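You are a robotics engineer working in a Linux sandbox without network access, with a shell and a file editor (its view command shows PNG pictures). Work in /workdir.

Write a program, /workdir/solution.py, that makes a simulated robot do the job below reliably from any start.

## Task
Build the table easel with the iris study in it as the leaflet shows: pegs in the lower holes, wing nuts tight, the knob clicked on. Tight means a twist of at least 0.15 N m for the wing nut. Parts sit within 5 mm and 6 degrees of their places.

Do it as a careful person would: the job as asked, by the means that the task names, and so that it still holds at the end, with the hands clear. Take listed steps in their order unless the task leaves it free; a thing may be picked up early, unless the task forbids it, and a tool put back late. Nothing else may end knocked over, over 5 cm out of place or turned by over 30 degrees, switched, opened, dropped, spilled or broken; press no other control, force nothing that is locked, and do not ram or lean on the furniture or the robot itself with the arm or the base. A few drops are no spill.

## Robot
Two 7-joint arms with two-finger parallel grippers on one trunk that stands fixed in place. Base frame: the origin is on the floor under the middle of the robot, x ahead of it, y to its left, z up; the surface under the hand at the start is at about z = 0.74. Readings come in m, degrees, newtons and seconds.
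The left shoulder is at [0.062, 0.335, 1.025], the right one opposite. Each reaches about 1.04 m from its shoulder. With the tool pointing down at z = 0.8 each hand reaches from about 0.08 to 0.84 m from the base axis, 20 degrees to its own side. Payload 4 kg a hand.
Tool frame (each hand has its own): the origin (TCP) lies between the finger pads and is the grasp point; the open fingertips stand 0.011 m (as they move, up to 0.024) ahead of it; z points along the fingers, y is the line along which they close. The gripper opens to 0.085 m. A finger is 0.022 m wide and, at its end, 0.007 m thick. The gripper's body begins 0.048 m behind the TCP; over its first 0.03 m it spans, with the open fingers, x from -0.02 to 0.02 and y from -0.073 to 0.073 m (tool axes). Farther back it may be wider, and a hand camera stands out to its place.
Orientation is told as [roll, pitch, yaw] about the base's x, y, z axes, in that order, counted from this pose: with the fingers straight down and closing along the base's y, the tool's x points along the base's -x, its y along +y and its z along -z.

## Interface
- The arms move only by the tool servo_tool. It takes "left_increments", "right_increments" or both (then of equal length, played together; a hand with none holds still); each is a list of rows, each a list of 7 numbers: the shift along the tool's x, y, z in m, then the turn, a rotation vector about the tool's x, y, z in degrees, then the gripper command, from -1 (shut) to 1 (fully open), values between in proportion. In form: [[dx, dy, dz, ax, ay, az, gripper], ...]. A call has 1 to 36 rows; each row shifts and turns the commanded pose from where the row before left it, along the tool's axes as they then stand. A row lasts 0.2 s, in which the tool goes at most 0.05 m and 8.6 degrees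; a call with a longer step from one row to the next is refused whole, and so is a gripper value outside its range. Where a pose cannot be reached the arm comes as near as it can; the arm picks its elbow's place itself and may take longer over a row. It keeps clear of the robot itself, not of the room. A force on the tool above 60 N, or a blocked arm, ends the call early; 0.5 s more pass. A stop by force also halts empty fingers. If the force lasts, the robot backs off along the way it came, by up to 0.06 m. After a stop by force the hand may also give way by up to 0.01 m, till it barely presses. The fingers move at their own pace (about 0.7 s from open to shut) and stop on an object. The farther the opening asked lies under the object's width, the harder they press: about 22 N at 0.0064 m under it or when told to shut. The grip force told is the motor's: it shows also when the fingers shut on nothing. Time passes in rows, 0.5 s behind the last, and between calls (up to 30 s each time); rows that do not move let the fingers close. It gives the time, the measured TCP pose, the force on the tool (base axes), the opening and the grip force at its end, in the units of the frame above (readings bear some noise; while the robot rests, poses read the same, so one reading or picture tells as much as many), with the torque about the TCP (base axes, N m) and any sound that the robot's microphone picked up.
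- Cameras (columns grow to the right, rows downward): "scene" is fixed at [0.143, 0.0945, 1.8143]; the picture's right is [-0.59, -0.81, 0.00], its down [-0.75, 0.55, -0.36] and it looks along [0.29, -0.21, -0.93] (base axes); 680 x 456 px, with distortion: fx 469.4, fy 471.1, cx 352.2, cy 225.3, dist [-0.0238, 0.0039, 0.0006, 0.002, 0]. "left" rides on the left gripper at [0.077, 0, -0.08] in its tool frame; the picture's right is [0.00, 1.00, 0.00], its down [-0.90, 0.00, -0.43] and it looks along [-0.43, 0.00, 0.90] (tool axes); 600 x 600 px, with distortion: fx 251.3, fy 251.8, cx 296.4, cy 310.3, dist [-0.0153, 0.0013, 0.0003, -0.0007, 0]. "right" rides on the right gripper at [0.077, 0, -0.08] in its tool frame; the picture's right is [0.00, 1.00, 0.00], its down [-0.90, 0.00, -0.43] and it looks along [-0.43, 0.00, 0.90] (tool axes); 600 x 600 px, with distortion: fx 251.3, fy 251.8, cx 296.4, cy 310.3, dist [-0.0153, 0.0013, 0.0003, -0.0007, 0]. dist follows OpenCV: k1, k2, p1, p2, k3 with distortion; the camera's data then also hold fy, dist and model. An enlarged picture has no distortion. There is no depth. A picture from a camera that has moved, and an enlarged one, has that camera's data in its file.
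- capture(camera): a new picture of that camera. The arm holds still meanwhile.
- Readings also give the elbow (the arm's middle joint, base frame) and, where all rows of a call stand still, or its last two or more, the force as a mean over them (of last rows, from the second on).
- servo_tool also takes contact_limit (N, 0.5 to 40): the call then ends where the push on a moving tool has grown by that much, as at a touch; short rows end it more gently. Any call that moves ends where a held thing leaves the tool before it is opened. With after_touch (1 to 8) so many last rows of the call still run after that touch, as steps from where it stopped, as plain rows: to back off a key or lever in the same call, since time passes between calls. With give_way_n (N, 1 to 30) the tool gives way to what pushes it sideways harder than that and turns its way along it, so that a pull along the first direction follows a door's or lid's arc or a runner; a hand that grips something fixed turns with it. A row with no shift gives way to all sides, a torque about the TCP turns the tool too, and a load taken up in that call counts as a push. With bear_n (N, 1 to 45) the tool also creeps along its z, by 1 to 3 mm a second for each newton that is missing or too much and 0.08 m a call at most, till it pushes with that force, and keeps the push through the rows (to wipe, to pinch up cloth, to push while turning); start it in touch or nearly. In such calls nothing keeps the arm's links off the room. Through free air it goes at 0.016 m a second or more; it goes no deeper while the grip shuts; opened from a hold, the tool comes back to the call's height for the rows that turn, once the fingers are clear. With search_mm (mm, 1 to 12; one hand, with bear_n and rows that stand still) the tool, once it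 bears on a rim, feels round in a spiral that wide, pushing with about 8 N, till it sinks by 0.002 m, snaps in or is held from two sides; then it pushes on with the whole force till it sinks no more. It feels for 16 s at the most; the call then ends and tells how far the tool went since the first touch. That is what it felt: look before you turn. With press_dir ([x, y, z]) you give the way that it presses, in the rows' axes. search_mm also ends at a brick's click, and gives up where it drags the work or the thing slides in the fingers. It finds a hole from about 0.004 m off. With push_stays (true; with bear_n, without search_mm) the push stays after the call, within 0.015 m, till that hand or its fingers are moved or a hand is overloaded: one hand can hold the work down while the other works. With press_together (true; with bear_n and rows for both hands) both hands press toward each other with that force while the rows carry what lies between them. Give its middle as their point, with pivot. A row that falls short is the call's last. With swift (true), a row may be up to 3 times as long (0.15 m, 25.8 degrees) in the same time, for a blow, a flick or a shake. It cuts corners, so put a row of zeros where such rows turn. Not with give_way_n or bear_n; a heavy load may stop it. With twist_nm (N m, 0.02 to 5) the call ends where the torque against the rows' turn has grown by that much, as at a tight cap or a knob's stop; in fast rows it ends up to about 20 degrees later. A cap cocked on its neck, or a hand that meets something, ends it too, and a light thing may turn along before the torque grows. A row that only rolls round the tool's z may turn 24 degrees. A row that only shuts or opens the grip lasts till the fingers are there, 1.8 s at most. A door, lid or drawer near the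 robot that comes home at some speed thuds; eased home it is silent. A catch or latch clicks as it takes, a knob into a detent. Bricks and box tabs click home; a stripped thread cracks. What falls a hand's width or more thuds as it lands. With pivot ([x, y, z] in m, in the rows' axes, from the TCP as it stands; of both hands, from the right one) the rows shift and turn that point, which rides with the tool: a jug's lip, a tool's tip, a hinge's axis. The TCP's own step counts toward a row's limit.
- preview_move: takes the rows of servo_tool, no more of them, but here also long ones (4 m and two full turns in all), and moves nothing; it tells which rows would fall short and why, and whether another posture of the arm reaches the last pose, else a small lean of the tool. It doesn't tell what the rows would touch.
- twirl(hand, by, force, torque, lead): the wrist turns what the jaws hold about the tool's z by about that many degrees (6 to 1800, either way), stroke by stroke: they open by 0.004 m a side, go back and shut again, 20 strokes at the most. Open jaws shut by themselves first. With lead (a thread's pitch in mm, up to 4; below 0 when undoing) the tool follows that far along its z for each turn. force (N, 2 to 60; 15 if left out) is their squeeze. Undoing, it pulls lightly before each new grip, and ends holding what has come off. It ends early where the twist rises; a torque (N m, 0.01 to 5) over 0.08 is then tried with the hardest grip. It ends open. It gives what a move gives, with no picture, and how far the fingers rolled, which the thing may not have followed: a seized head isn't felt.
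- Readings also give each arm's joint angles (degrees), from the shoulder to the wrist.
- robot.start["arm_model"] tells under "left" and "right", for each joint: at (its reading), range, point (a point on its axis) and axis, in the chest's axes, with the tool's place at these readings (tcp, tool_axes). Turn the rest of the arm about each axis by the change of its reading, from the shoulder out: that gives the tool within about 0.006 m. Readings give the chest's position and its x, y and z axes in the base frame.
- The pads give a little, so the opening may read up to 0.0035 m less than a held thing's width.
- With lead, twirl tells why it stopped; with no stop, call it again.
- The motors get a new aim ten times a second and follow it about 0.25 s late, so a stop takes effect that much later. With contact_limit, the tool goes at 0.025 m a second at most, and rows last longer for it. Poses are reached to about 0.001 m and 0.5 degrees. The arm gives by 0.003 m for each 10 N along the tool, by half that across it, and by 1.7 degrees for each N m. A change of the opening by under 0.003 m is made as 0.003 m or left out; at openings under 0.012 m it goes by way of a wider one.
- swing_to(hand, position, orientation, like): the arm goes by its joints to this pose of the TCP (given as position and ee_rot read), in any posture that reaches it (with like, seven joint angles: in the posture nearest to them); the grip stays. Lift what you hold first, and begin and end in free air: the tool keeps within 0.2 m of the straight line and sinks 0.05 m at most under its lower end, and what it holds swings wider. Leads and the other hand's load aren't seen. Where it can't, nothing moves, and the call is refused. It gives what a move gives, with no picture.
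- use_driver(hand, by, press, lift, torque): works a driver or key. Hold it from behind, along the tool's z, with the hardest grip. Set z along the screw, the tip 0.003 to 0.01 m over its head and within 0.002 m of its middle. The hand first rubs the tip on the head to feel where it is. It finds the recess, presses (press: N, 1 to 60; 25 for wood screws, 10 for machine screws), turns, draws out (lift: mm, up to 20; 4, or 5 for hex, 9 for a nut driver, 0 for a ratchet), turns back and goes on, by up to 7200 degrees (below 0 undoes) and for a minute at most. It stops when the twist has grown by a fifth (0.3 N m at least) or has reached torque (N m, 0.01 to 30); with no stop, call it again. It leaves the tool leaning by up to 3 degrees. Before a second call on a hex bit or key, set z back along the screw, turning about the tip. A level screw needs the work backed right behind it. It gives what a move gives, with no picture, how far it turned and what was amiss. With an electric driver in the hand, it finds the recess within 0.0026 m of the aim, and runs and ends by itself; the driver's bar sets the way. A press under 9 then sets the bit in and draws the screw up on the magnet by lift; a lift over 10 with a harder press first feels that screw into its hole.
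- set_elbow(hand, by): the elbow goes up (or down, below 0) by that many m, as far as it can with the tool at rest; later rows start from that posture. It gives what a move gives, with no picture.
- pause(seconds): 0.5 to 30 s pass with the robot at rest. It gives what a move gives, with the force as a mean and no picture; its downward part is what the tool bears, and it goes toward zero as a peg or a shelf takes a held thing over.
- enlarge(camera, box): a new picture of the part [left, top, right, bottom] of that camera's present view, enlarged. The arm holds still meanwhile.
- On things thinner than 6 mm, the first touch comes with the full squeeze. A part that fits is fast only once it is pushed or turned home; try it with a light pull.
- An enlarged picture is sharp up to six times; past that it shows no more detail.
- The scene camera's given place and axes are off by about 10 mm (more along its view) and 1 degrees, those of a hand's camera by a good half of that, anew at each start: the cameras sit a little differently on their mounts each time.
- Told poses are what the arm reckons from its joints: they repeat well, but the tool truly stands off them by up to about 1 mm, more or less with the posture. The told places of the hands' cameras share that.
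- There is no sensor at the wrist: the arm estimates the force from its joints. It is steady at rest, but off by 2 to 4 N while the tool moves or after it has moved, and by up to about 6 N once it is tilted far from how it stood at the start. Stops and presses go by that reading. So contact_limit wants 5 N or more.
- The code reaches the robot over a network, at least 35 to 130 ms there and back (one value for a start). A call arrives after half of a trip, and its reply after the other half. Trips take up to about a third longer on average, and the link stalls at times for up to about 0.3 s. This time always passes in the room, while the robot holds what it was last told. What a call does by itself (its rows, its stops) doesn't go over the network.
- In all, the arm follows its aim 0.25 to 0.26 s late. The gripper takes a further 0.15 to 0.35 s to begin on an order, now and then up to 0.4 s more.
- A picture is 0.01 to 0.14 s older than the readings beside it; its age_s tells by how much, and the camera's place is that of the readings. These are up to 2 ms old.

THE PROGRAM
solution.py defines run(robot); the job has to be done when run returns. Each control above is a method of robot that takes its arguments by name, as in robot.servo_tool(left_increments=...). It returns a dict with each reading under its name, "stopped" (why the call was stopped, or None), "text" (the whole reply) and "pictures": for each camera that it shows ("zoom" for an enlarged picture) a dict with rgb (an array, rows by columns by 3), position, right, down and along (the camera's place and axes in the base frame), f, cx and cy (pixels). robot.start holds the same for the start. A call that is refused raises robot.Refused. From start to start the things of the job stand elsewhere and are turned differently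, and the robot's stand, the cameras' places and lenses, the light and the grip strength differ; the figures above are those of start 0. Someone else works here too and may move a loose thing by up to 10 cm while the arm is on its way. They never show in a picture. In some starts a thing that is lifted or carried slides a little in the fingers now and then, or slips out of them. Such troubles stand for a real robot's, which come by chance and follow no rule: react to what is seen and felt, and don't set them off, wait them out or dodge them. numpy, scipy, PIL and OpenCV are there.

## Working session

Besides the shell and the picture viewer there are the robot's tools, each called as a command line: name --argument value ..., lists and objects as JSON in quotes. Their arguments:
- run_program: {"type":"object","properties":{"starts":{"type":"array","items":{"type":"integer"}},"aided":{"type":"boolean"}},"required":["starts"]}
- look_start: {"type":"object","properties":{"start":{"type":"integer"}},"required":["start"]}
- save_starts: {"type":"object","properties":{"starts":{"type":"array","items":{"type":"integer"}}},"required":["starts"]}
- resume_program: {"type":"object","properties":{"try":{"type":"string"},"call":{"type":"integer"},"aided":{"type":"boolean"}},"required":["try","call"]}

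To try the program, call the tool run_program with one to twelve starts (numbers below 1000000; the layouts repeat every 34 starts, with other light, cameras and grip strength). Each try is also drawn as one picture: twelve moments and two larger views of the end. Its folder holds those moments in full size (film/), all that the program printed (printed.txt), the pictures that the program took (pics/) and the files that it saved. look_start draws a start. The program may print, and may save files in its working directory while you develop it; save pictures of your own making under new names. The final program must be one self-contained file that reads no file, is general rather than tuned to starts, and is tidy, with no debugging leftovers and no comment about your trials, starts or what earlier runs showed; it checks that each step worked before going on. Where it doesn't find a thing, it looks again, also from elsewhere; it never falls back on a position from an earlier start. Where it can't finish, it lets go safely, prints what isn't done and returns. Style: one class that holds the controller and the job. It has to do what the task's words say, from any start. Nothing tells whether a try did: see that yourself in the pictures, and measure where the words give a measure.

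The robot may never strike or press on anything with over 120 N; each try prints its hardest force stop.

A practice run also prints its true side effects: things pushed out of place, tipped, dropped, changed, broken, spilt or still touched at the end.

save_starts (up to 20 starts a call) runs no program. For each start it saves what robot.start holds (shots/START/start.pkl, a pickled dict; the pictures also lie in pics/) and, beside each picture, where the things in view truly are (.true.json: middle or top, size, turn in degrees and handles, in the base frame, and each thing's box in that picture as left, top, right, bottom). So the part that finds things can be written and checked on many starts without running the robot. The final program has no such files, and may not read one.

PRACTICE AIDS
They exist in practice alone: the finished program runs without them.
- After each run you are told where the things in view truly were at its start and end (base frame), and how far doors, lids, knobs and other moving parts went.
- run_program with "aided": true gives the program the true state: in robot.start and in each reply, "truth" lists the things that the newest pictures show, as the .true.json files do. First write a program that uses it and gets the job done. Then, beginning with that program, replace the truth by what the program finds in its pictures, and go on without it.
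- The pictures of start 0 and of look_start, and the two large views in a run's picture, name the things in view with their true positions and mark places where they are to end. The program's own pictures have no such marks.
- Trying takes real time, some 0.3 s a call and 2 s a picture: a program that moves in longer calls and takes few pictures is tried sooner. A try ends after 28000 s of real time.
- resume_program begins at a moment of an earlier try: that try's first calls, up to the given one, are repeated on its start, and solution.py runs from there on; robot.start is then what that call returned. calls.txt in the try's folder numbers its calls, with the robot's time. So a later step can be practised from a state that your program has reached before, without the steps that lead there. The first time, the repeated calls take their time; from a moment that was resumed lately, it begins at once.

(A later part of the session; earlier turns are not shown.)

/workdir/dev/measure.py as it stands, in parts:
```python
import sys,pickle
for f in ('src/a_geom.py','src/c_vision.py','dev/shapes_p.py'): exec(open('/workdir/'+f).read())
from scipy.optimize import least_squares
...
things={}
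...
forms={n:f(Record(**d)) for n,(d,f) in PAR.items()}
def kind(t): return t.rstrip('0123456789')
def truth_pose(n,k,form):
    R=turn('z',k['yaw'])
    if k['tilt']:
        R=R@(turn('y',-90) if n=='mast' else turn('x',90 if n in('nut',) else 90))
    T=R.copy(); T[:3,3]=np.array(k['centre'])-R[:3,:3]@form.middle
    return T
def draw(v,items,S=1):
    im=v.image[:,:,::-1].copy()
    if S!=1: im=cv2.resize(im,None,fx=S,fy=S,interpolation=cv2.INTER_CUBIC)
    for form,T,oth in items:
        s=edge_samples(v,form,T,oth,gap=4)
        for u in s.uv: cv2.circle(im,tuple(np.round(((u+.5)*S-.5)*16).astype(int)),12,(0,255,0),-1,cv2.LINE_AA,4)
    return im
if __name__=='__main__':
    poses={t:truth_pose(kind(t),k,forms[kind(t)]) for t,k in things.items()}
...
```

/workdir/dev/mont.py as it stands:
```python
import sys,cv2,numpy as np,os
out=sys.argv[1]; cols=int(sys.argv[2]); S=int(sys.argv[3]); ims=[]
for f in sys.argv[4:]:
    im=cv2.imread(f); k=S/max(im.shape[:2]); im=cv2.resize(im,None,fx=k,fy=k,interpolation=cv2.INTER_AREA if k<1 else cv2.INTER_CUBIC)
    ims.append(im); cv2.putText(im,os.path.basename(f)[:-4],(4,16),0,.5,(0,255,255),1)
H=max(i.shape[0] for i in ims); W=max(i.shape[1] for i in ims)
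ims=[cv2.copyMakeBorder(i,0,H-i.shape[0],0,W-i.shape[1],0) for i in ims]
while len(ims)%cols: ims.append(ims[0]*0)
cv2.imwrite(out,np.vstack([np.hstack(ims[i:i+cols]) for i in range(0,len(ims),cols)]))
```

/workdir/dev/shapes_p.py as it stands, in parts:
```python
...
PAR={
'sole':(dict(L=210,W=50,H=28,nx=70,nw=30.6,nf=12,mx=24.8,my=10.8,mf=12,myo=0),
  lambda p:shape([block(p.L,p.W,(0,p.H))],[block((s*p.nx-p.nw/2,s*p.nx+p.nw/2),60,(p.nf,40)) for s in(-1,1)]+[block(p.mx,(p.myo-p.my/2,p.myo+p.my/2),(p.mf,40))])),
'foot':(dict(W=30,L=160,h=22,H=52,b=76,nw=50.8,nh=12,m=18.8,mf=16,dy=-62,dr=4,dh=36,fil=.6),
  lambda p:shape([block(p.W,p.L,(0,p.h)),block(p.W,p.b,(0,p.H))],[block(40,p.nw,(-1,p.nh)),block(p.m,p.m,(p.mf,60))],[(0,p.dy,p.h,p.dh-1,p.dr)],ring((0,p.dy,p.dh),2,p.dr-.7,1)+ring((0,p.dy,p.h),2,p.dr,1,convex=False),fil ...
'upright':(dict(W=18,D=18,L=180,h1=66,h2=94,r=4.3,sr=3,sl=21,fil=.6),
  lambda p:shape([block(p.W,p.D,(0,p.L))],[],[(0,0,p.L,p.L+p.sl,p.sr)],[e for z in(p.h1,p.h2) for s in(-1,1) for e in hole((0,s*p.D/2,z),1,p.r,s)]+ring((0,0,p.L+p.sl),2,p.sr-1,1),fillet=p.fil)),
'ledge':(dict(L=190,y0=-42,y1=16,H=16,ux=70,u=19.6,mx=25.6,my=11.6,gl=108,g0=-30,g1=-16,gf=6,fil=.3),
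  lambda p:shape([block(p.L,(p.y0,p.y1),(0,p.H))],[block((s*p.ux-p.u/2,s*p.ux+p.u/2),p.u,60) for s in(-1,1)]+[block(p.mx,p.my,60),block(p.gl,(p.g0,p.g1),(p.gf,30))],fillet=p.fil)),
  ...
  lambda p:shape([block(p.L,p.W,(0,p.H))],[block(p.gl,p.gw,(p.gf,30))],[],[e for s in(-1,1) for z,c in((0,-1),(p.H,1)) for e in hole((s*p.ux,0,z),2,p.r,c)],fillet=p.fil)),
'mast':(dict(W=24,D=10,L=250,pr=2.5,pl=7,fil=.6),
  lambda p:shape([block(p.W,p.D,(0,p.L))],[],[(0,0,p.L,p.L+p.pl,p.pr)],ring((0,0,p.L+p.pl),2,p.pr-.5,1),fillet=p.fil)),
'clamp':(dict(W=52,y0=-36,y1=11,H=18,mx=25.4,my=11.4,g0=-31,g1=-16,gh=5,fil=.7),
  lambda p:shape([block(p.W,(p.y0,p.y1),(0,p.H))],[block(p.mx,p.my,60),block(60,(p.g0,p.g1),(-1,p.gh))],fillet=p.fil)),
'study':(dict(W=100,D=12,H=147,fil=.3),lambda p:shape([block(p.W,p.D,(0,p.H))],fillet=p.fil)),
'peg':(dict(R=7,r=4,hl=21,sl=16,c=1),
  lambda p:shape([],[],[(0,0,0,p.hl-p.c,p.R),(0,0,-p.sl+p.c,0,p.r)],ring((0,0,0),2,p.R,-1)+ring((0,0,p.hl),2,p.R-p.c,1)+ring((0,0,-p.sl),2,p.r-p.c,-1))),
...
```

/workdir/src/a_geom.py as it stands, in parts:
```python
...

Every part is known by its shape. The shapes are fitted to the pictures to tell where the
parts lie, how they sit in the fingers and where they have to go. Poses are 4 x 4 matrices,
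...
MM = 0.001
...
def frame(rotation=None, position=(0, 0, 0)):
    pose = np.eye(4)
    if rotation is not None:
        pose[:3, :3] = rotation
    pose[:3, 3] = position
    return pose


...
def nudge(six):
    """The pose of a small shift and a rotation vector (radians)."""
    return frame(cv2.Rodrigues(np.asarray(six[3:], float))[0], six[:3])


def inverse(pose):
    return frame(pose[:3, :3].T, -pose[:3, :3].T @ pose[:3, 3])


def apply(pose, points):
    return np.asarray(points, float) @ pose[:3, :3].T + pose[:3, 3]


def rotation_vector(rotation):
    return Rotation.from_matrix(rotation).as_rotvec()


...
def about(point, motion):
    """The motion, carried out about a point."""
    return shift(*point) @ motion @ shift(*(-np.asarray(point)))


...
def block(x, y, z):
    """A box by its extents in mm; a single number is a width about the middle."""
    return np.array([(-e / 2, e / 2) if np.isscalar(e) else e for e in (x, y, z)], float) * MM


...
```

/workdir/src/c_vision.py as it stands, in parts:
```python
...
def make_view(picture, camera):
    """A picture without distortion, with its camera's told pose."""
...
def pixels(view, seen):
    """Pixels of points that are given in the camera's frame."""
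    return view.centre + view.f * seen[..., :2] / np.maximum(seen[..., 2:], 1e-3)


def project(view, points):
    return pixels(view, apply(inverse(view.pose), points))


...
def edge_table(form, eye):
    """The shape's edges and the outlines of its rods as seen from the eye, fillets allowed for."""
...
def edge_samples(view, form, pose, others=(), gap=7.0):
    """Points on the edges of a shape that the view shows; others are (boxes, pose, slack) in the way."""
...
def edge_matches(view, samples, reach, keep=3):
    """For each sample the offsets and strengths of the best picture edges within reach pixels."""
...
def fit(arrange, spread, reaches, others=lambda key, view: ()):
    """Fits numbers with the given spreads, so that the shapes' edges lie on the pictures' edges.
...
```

View /workdir/pics/m1.png

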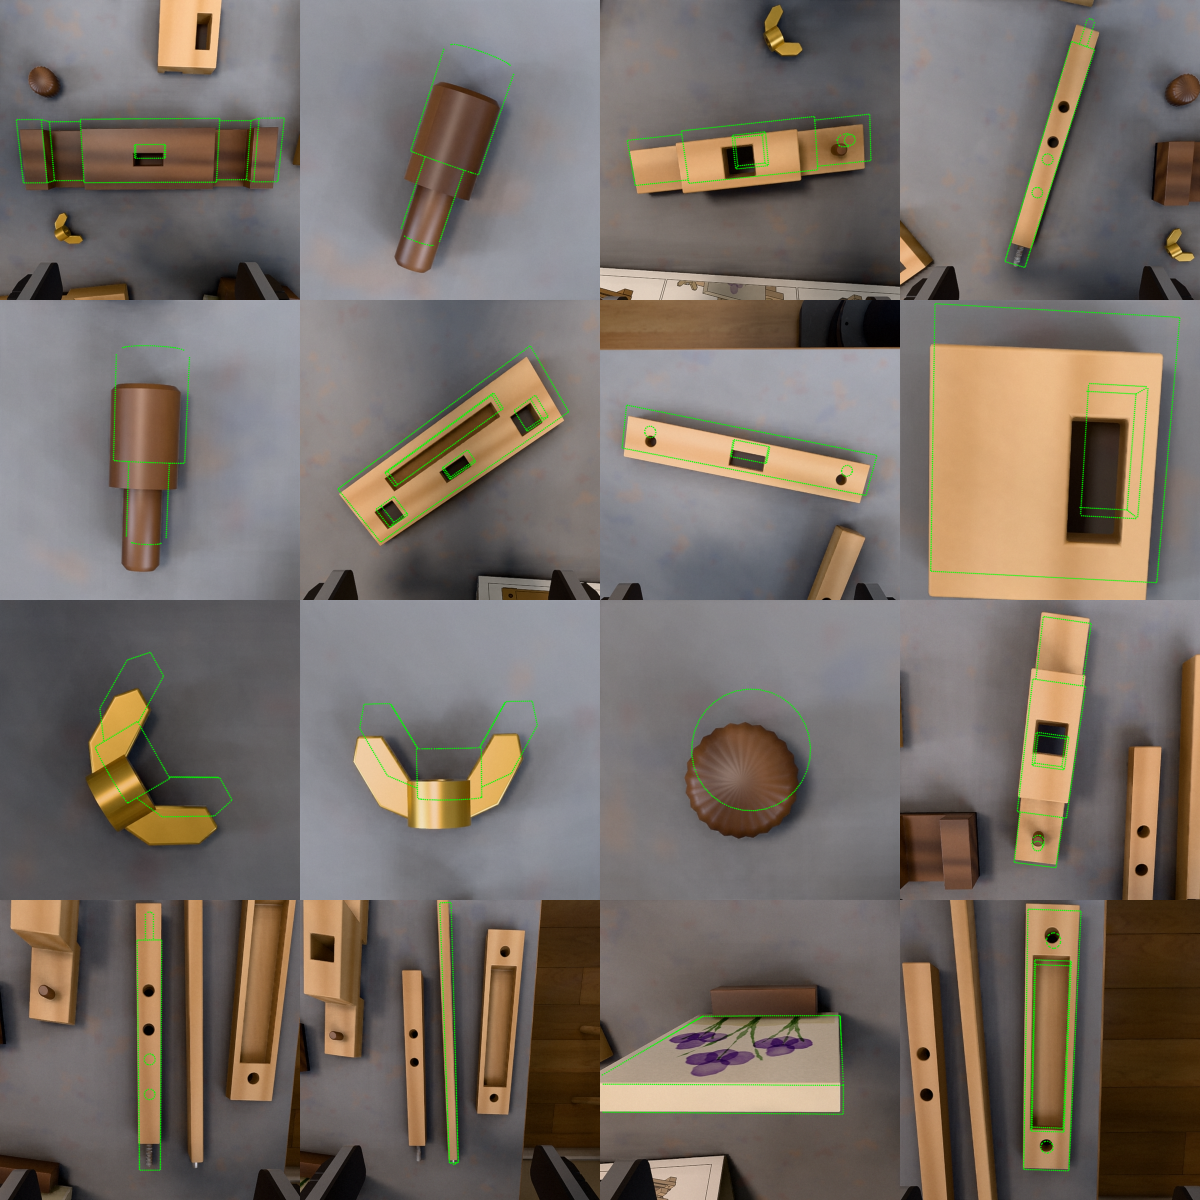

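```bash
cd /workdir; sed -i "s/turn('x',90 if n in('nut',) else 90)/turn('x',-90 if n=='upright' else 90)/" dev/measure.py; cat > dev/measure2.py <<'E'
exec(open('/workdir/dev/measure.py').read().split("if __name__")[0])
import time
poses={t:truth_pose(kind(t),k,forms[kind(t)]) for t,k in things.items()}
def oth(t,v): return [(forms[kind(u)].solids,T,-.0005) for u,T in poses.items() if u!=t]+[(np.array([block(60,40,(-6,16))]),poses['study11'],0)]
mount={}
for h in ('left','right'):
    vs=[v for v in views if v.camera==h]
    def arr(x): return [(v.tag[:-1],v,v.told@nudge(x),forms[kind(v.tag[:-1])],poses[v.tag[:-1]]) for v in vs]
    t0=time.time(); r=fit(arr,[.006]*3+[.012]*3,[60,40,25,15,8,5],oth); print(h,r.numbers*1e3,r.share,time.time()-t0)
    mount[h]=nudge(r.numbers)
# joint
tags=list(things); idx={}; x0=[]; sp=[]
def add(name,s): idx[name]=slice(len(sp),len(sp)+len(s)); sp.extend(s)
for h in mount: add(h,[.003]*3+[.01]*3)
for t in tags:
    if kind(t) in('peg','nut'): add(t,[.0006]*3+[.1]*3)
    else: add(t,[.0005,.0005,.00005,.0005,.0005,.008])
for v in views: add(v.tag+'v',[.0003]*3+[.0006]*3)
FIX={'sole':'L W H','foot':'W L H','upright':'W D','ledge':'L H','rail':'L H','trough':'L W H','mast':'W D','clamp':'W H','study':'W D H','knob':'H'}
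for n,(d,f) in PAR.items(): add(n,[.01 if k in FIX.get(n,'').split() else (.2 if k=='fil' else 2.) for k in d])
sp=np.array(sp); x=np.zeros(len(sp))
def build(n,x): d,f=PAR[n]; return f(Record(**{k:v+e for (k,v),e in zip(d.items(),x[idx[n]])}))
def cam(v,x): return v.told@mount[v.camera]@nudge(x[idx[v.camera]])@nudge(x[idx[v.tag+'v']])
def pose(t,x):
    T=poses[t]; c=apply(T,forms[kind(t)].middle); return about(c,nudge(x[idx[t]]))@T
for reach in (25,16,12,8,6,4,3,3):
    F={n:build(n,x) for n in PAR}
    FP={}
    for n in PAR:
        for i in range(idx[n].start,idx[n].stop):
            y=x.copy(); y[i]+=1e-3; FP[i]=build(n,y)
    rows=[];offs=[];strs=[];W=[]
    for v in views:
      for t in tags:
        n=kind(t)
        if t!=v.tag[:-1] and (reach>12 or n=='study'): continue
        v.pose=cam(v,x); T=pose(t,x)
        s=edge_samples(v,F[n],T,oth(t,v)+[(np.array([block(40,(-75,-40),(-60,14)),block(40,(40,75),(-60,14))]),v.told@inverse(frame(np.array([[0,1,0],[-0.902,0,-0.431],[-0.431,0,0.902]]).T,[.077,0,-.08])),-.008)],gap=5)
        if len(s.uv)<15: continue
        J=np.zeros((len(s.uv),len(sp)))
        for key in (v.camera,v.tag+'v',t):
            for i in range(idx[key].start,idx[key].stop):
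                y=x.copy(); y[i]+=1e-6
                J[:,i]=((pixels(v,apply(inverse(cam(v,y))@pose(t,y),s.points))-s.uv)*s.normal).sum(1)/1e-6*sp[i]
        eye=apply(inverse(T),v.pose[:3,3]); ne=len(F[n].start)
        for i in range(idx[n].start,idx[n].stop):
            if len(FP[i].start)!=ne: continue
            a,b=edge_table(FP[i],eye)[:2]
            P=a[s.edge]+s.share[:,None]*(b-a)[s.edge]
            if np.abs(P-s.points).max()>1e-4: continue
            J[:,i]=((project(v,apply(T,P))-s.uv)*s.normal).sum(1)/1e-3*sp[i]
        o,st=edge_matches(v,s,reach)
        rows.append(J.astype(np.float32));offs.append(o);strs.append(st);W.append(1/(1+np.bincount(s.edge)[s.edge]/8))
    J,o,st,W=map(np.concatenate,(rows,offs,strs,W))
    step=np.zeros(len(sp))
    for width in np.maximum(reach*np.array([.6,.45,.35,.25,.2,.2]),.7):
        miss=o-(J@step)[:,None]; b=st/(1+(miss/width)**2)**2; pk=b.argmax(1)[:,None]
        w=W*np.take_along_axis(b,pk,1)[:,0]/width**2
        Hh=(J.T@(J*w[:,None].astype(np.float32))).astype(float)+np.eye(len(sp))
        step=np.linalg.solve(Hh,J.T@(w*np.take_along_axis(o,pk,1)[:,0])-x/sp)
    x=x+step*sp
    m=np.take_along_axis(miss,pk,1)[:,0]; print(reach,len(m),np.median(np.abs(m)))
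err=np.sqrt(np.diag(np.linalg.inv(Hh)))*sp
for n,(d,f) in PAR.items(): print(n,' '.join(f'{k}={v+e:.2f}'+('?' if s>.25 else '') for (k,v),e,s in zip(d.items(),x[idx[n]],err[idx[n]])))
for t in tags: print(t,np.round(x[idx[t]][:3]*1e3,2),np.round(np.degrees(x[idx[t]][3:]),2))
for h in mount:
    M=mount[h]@nudge(x[idx[h]]); print(h,M[:3,3]*1e3,np.degrees(rotation_vector(M[:3,:3])))
F={n:build(n,x) for n in PAR}
for v in views:
    v.pose=cam(v,x); t=v.tag[:-1]; cv2.imwrite(f'/workdir/pics/f_{v.tag}.png',draw(v,[(F[kind(t)],pose(t,x),oth(t,v))]))
pickle.dump(({v.tag:v.pose for v in views},{t:pose(t,x) for t in tags}),open('/workdir/dev/meas.pkl','wb'))
E
time python3 dev/measure2.py; python3 dev/mont.py pics/m1.png 4 420 pics/f_{sole1b,foot5b,ledge8b,clamp12b,nut15a,peg7a,upright6a,mast10b,rail9b,trough13b,knob16b,study11b}.png
```

```text
left [-0.18489313 -0.24919207  2.86290785 -7.63616063  2.69845924  4.76689733] 0.5843005497861943 0.5508489608764648
right [ 3.04489992 -4.43567671 -6.48685318  3.70402792 -7.23792877  3.74892337] 0.4716490053913367 1.0201830863952637
25 12022 0.5574583823552497
16 12022 0.4261394429612563
12 22052 0.38045753964939183
8 21966 0.32299499849897406
6 21954 0.3004146383952506
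4 21940 0.27623732137957824
3 21946 0.25909689538462877
3 21962 0.25532541151352695
sole L=210.00 W=49.99 H=28.00 nx=70.13 nw=31.43 nf=12.01 mx=24.95 my=10.78 mf=11.78? myo=0.15
foot W=30.00 L=160.00 h=19.89 H=52.00 b=81.70 nw=50.50? nh=12.04 m=18.22 mf=15.91? dy=-61.08 dr=3.80 dh=33.10 fil=0.60
upright W=18.00 D=18.00 L=177.87 h1=65.92 h2=91.20 r=9.34 sr=2.76 sl=22.42? fil=0.27
ledge L=190.00 y0=-40.30 y1=17.79 H=16.00 ux=70.05 u=19.17 mx=25.09 my=11.64 gl=108.09 g0=-28.15 g1=-14.60 gf=4.87 fil=0.23
rail L=176.00 W=28.50 H=12.00 ux=70.00 r=3.87 mx=24.97 my=10.97 myo=-0.09 hy=0.00 fil=0.37
trough L=176.00 W=34.00 H=16.00 ux=70.11 r=4.62 gl=116.28 gw=24.14 gf=5.07 fil=0.26
mast W=24.00 D=10.00 L=247.75 pr=2.98 pl=8.69? fil=0.73
clamp W=52.00 y0=-35.02 y1=12.05 H=18.00 mx=25.54 my=11.44 g0=-28.67 g1=-15.70? gh=4.93 fil=0.68
study W=100.00 D=12.00 H=147.00 fil=0.26
peg R=6.93 r=3.92 hl=20.14 sl=17.01 c=0.93
knob R=11.05 H=16.00 c=3.00
nut R=6.47 H=9.15 t=2.54 z0=1.65 x1=11.93 z1=4.14 x2=16.74 z2=12.89 x3=15.83 z3=17.68 x4=11.31 z4=17.69 z5=10.10
sole1 [-0.02  0.23 -0.  ] [ 0.01  0.01 -0.  ]
peg4 [-0.45  0.47 -0.37] [-0.   -0.19  0.28]
foot5 [-0.08 -0.14 -0.01] [ 0.   -0.01  0.27]
upright6 [ 0.27 -0.69  0.  ] [ 0.   -0.    0.16]
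peg7 [-0.73  0.55 -0.47] [ 0.89 -0.25 -0.01]
ledge8 [-1.83 -1.44  0.01] [ 0.  -0.  -0.5]
rail9 [-0.35 -0.51 -0.01] [-0.01  0.   -0.37]
clamp12 [-0.05 -0.92 -0.  ] [ 0.01 -0.01  0.43]
nut14 [ 0.24 -0.43  0.73] [-0.03 -0.34  0.29]
nut15 [-0.02 -0.13  0.09] [-0.44 -0.16 -0.26]
knob16 [-0.31  0.21 -0.01] [-0.   -0.   -0.09]
foot2 [-0.11  0.77 -0.  ] [-0.01 -0.    0.26]
upright3 [0.57 0.74 0.02] [-0.01  0.   -0.26]
mast10 [ 0.26 -0.06 -0.03] [-0.  -0.   0.1]
study11 [ 0.37 -0.41  0.05] [0.   0.01 0.08]
trough13 [-0.11  0.7   0.01] [-0.   -0.    0.07]
left [1.5560606  0.32192285 2.48448938] [-0.27387023 -0.0808092   0.16167221]
right [ 3.04443823 -3.63088828 -6.22060887] [ 0.44448933 -0.4573684   0.06858373]
real	0m14.788s
user	0m17.879s
sys	0m0.897s
```

View /workdir/pics/m1.png

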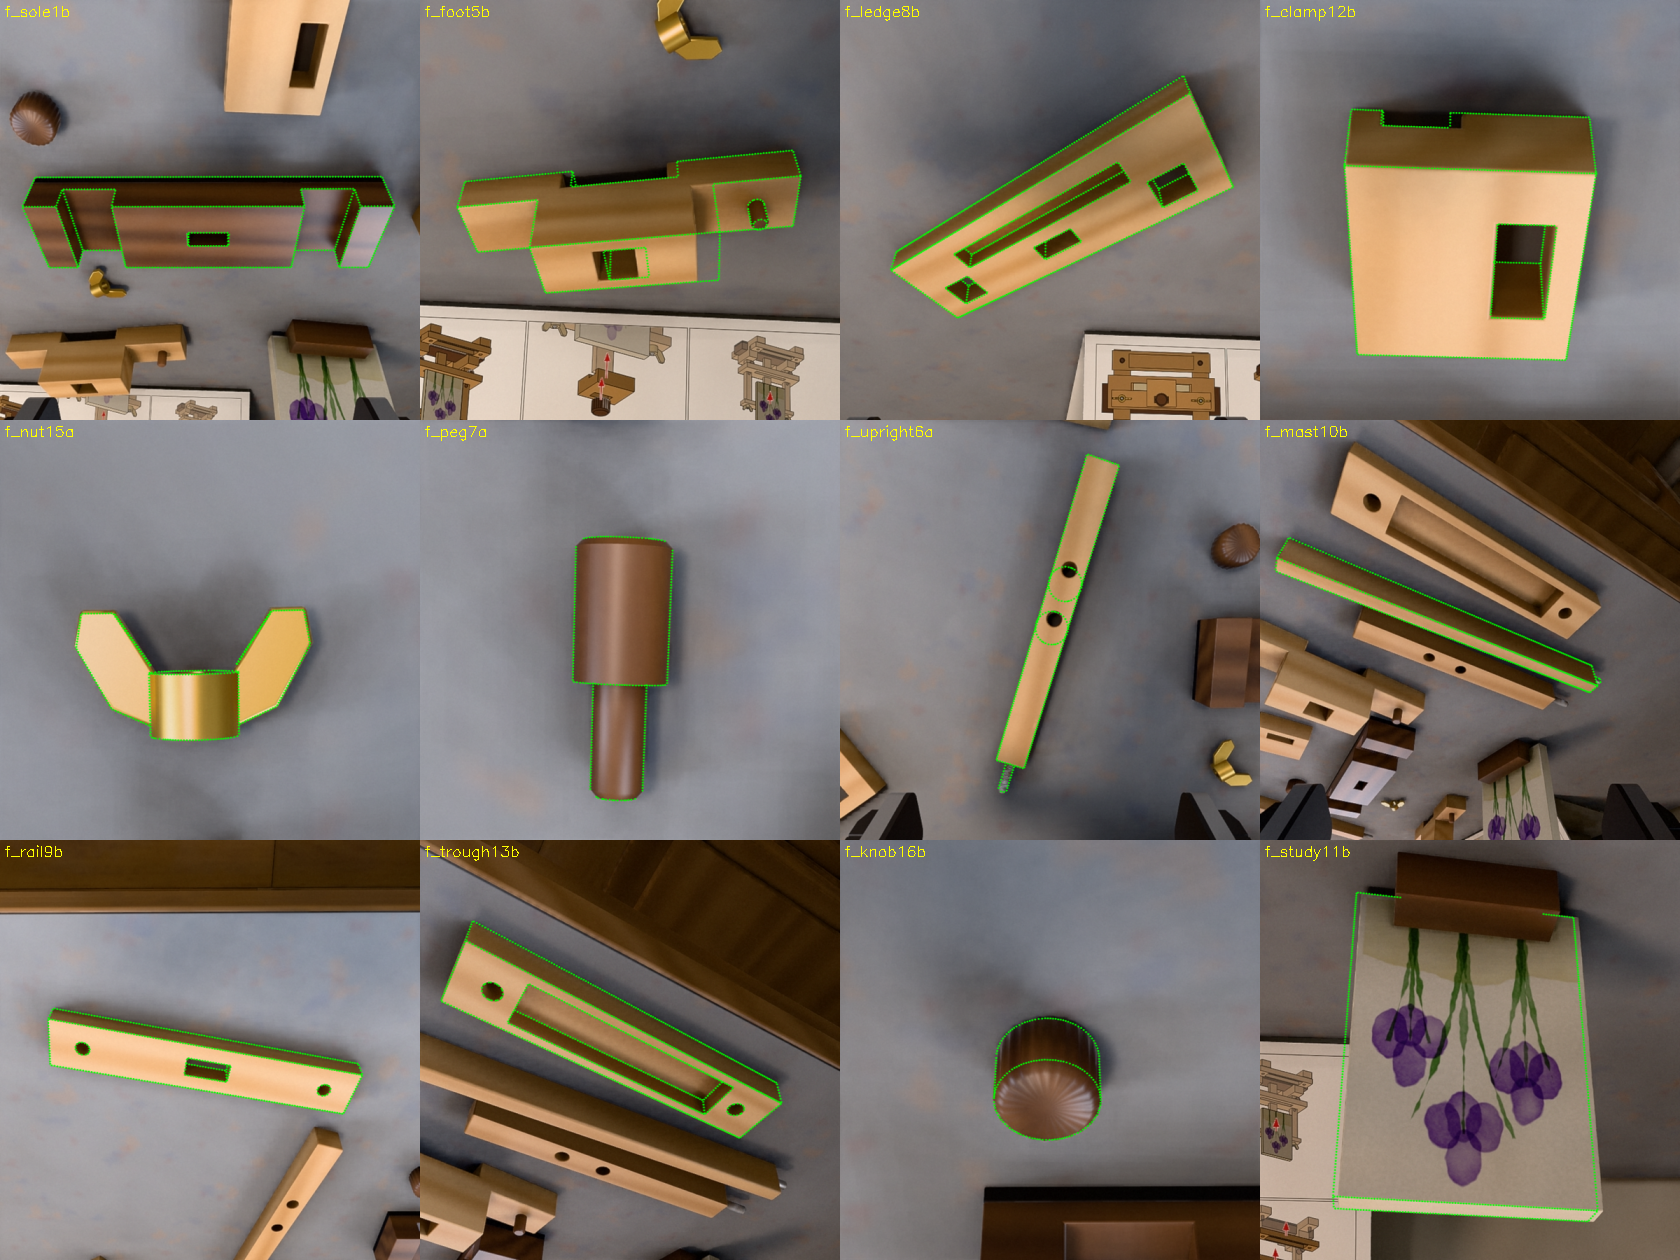

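```bash
cd /workdir; python3 - <<'E'
s=open('dev/shapes_p.py').read()
s=s.replace("dict(W=30,L=160,h=22,H=52,b=76,nw=50.8,nh=12,m=18.8,mf=16,dy=-62,dr=4,dh=36,fil=.6)","dict(W=30,y0=-85,y1=75,h=20,H=52,b=72,nw=51,nh=12,m=19,mf=16,dy=-66,dr=4,dh=34,fil=.6)").replace("block(p.W,p.L,(0,p.h)),block(p.W,p.b","block(p.W,(p.y0,p.y1),(0,p.h)),block(p.W,p.b")
s=s.replace("L=180,h1=66,h2=94,r=4.3,sr=3,sl=21","L=178,h1=60,h2=86,r=4.4,sr=3,sl=23")
s=s.replace("y0=-42,y1=16,H=16,ux=70,u=19.6","y0=-40,y1=18,H=16,ux=70,u=19.2").replace("g0=-30,g1=-16,gf=6","g0=-28,g1=-14.5,gf=5")
s=s.replace("y0=-36,y1=11,H=18,mx=25.4,my=11.4,g0=-31,g1=-16","y0=-35,y1=12,H=18,mx=25.4,my=11.4,g0=-28.5,g1=-13")
s=s.replace("W=24,D=10,L=250,pr=2.5,pl=7","W=24,D=10,L=248,pr=3,pl=9").replace("hl=21,sl=16","hl=20,sl=17")
open('dev/shapes_p.py','w').write(s)
E
sed -i "s/'foot':'W L H'/'foot':'W H'/" dev/measure2.py; python3 dev/measure2.py; python3 - <<'E'
import cv2,numpy as np,pickle
exec(open('/workdir/dev/measure.py').read().split("if __name__")[0])
cams,ps=pickle.load(open('dev/meas.pkl','rb'))
V={v.tag:v for v in views}
for v in views: v.pose=cams[v.tag]
def rect(tag,T,xr,yr,s,f):
    a,b=np.meshgrid(np.arange(*xr,s),np.arange(*yr,s)); P=np.stack(f(a,b),-1)*MM
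    uv=project(V[tag],apply(T,P)).astype(np.float32); im=cv2.remap(V[tag].image[:,:,::-1],uv[...,0],uv[...,1],cv2.INTER_CUBIC)
    for x in range(int(xr[0]),int(xr[1])):
        if x%10==0: cv2.line(im,(int((x-xr[0])/s),0),(int((x-xr[0])/s),12),(0,255,0)); cv2.putText(im,str(x),(int((x-xr[0])/s),22),0,.4,(0,255,0))
    for y in range(int(yr[0]),int(yr[1])):
        if y%10==0: cv2.line(im,(0,int((y-yr[0])/s)),(12,int((y-yr[0])/s)),(0,255,0)); cv2.putText(im,str(y),(14,int((y-yr[0])/s)),0,.4,(0,255,0))
    return im
cv2.imwrite('pics/r1.png',rect('upright6a',ps['upright6'],(-20,20),(170,210),.1,lambda a,b:(a,0*a,b)))
cv2.imwrite('pics/r2.png',rect('mast10b',ps['mast10'],(-20,20),(230,270),.1,lambda a,b:(a,0*a,b)))
cv2.imwrite('pics/r3.png',rect('study11a',ps['study11'],(-60,60),(-60,60),.3,lambda a,b:(a,b,0*a+14)))
cv2.imwrite('pics/r4.png',rect('study11c',ps['study11'],(-80,80),(-60,60),.4,lambda a,b:(a,b,0*a+14)))
E
python3 dev/mont.py pics/m1.png 4 400 pics/f_{foot5b,foot5a,clamp12b,upright6a}.png pics/r[1-4].png
```

```text
left [ 0.67955586 -0.48790002  2.68301075 -8.77664152 -0.87806697  3.73012061] 0.6614535418583257 0.5064213275909424
right [ 3.15450547 -4.44871847 -6.23647323  4.11646615 -8.51924827  3.64682785] 0.5316927665920954 0.9322435855865479
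25 11997 0.49017293441794885
16 11929 0.39440135200920423
12 21855 0.34786975729191993
8 21784 0.29387808640486757
6 21757 0.27290750712478357
4 21753 0.248340542645244
3 21767 0.23532106333360736
3 21768 0.233648757677992
sole L=210.00 W=49.99 H=28.00 nx=70.15 nw=31.50 nf=11.93 mx=24.95 my=10.78 mf=11.77? myo=0.13
foot W=30.00 y0=-85.00 y1=75.01 h=19.88 H=52.00 b=71.78 nw=51.00 nh=12.03 m=18.28 mf=15.85? dy=-66.07 dr=3.81 dh=33.10 fil=0.62
upright W=18.00 D=18.00 L=177.86 h1=57.82 h2=85.86 r=4.36 sr=2.64 sl=22.97? fil=0.29
ledge L=190.00 y0=-40.03 y1=18.04 H=16.00 ux=70.02 u=18.96 mx=25.09 my=11.06 gl=108.05 g0=-27.89 g1=-14.34 gf=4.88 fil=0.22
rail L=176.00 W=28.50 H=12.00 ux=70.00 r=3.87 mx=24.97 my=10.96 myo=-0.09 hy=0.00 fil=0.37
trough L=176.00 W=34.00 H=16.00 ux=70.11 r=4.62 gl=116.28 gw=24.14 gf=5.07 fil=0.26
mast W=24.00 D=10.00 L=247.72 pr=1.74 pl=9.21? fil=0.72
clamp W=52.00 y0=-35.01 y1=12.05 H=18.00 mx=25.54 my=11.43 g0=-28.65 g1=-13.56 gh=4.92 fil=0.69
study W=100.00 D=12.00 H=147.00 fil=0.24
peg R=6.89 r=3.92 hl=20.00 sl=16.85 c=0.13
knob R=11.06 H=16.00 c=3.15
nut R=6.47 H=9.15 t=2.54 z0=1.65 x1=11.93 z1=4.14 x2=16.73 z2=12.89 x3=15.83 z3=17.68 x4=11.31 z4=17.68 z5=10.10
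sole1 [-0.09  0.12 -0.  ] [ 0.01  0.01 -0.  ]
peg4 [ 0.02  0.21 -0.28] [-0.16 -0.1   0.23]
foot5 [-0.18 -0.25 -0.02] [ 0.   -0.01  0.26]
upright6 [ 0.13 -0.82 -0.  ] [ 0.   -0.    0.15]
peg7 [-0.02  0.42 -0.32] [-0.27  2.79 -0.04]
ledge8 [-0.72 -0.7   0.02] [ 0.    0.   -0.54]
rail9 [-0.46 -0.62 -0.01] [-0.01  0.   -0.39]
clamp12 [-0.09 -0.03 -0.01] [ 0.01 -0.01  0.42]
nut14 [ 0.15 -0.53  0.7 ] [-0.02 -0.37  0.27]
nut15 [-0.19 -0.22  0.15] [-0.43 -0.18 -0.27]
knob16 [-0.36  0.12 -0.  ] [-0.  -0.  -0.1]
foot2 [-0.15  0.69 -0.  ] [-0.02 -0.01  0.25]
upright3 [0.57 0.6  0.01] [-0.01  0.   -0.29]
mast10 [ 0.23 -0.13 -0.03] [-0.   -0.    0.08]
study11 [ 0.36 -0.49  0.05] [-0.    0.01  0.05]
trough13 [-0.1   0.64  0.02] [-0.   -0.    0.06]
left [1.60700677 0.38429035 2.49421188] [-0.26437007 -0.10734394  0.16349961]
right [ 2.9431018  -3.76489997 -6.25262275] [ 0.43694751 -0.46314654  0.08026331]
```

View /workdir/pics/m1.png

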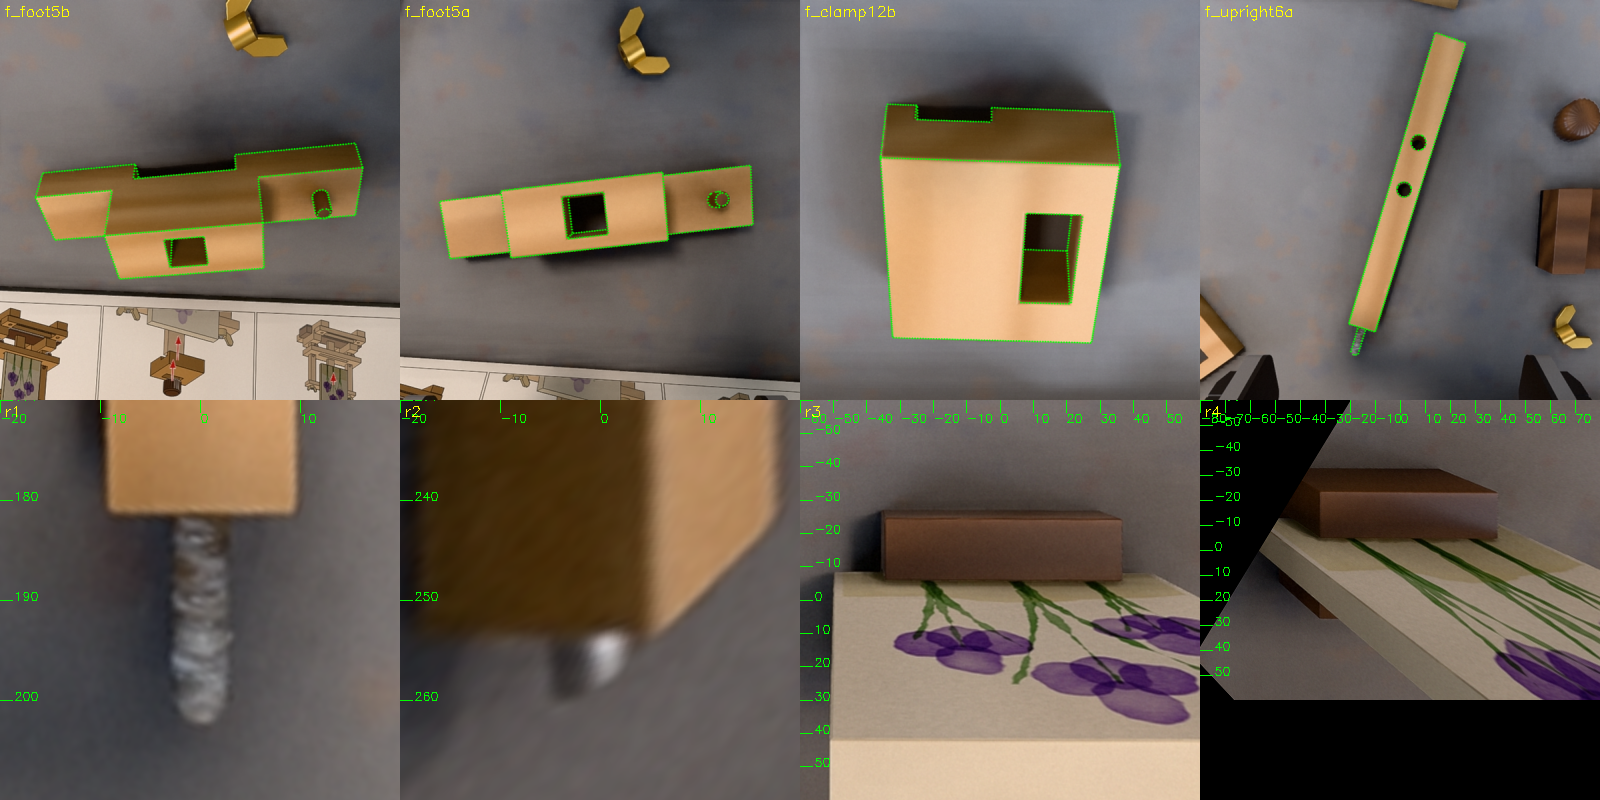

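```bash
cd /workdir
python3 - <<'E'
import sys,pickle; sys.path.insert(0,'dev')
for f in ('src/a_geom.py','src/c_vision.py'): exec(open('/workdir/'+f).read())
ims=[]
for s in range(34):
    d=pickle.load(open(f'shots/{s}/start.pkl','rb')); v=make_view(d['pictures']['scene'],'scene')
    if s%4==0: print(s,v.pose[:3,3],v.pose[:3,2].round(2),v.f)
    y,x=np.meshgrid(np.arange(.8,-.8,-.006),np.arange(1.4,0,-.006))
    uv=project(v,np.stack([x,y,0*x+.74],-1)).astype(np.float32)
    im=cv2.remap(v.image[:,:,::-1],uv[...,0],uv[...,1],cv2.INTER_LINEAR)
    for yy in(.5,0,-.5): cv2.line(im,(int((.8-yy)/.006),0),(int((.8-yy)/.006),300),(0,255,0))
    for xx in(.5,1): cv2.line(im,(0,int((1.4-xx)/.006)),(300,int((1.4-xx)/.006)),(0,255,0))
    cv2.putText(im,str(s),(3,16),0,.6,(0,0,255),2); ims.append(im)
ims+=[ims[0]*0]*2
cv2.imwrite('pics/m1.png',np.vstack([np.hstack(ims[i:i+6]) for i in range(0,36,6)]))
E
```

```text
0 [0.143  0.0945 1.8143] [ 0.29 -0.21 -0.93] 469.4
4 [ 0.53   -0.1763  1.8041] [ 0.05  0.16 -0.99] 572.1
8 [ 0.4612 -0.0929  1.8318] [ 0.23  0.13 -0.97] 544.2
12 [ 0.6047 -0.4873  1.7379] [ 0.07  0.43 -0.9 ] 524.6
16 [3.624e-01 1.100e-03 1.781e+00] [ 0.26 -0.1  -0.96] 409.8
20 [0.3544 0.01   1.7998] [ 0.23  0.09 -0.97] 442.5
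24 [ 0.5342 -0.2841  1.8239] [ 0.07  0.15 -0.99] 541.0
28 [ 0.6102 -0.241   1.8036] [-0.03  0.23 -0.97] 495.2
32 [0.0878 0.1626 2.1   ] [ 0.24 -0.27 -0.93] 609.9
```

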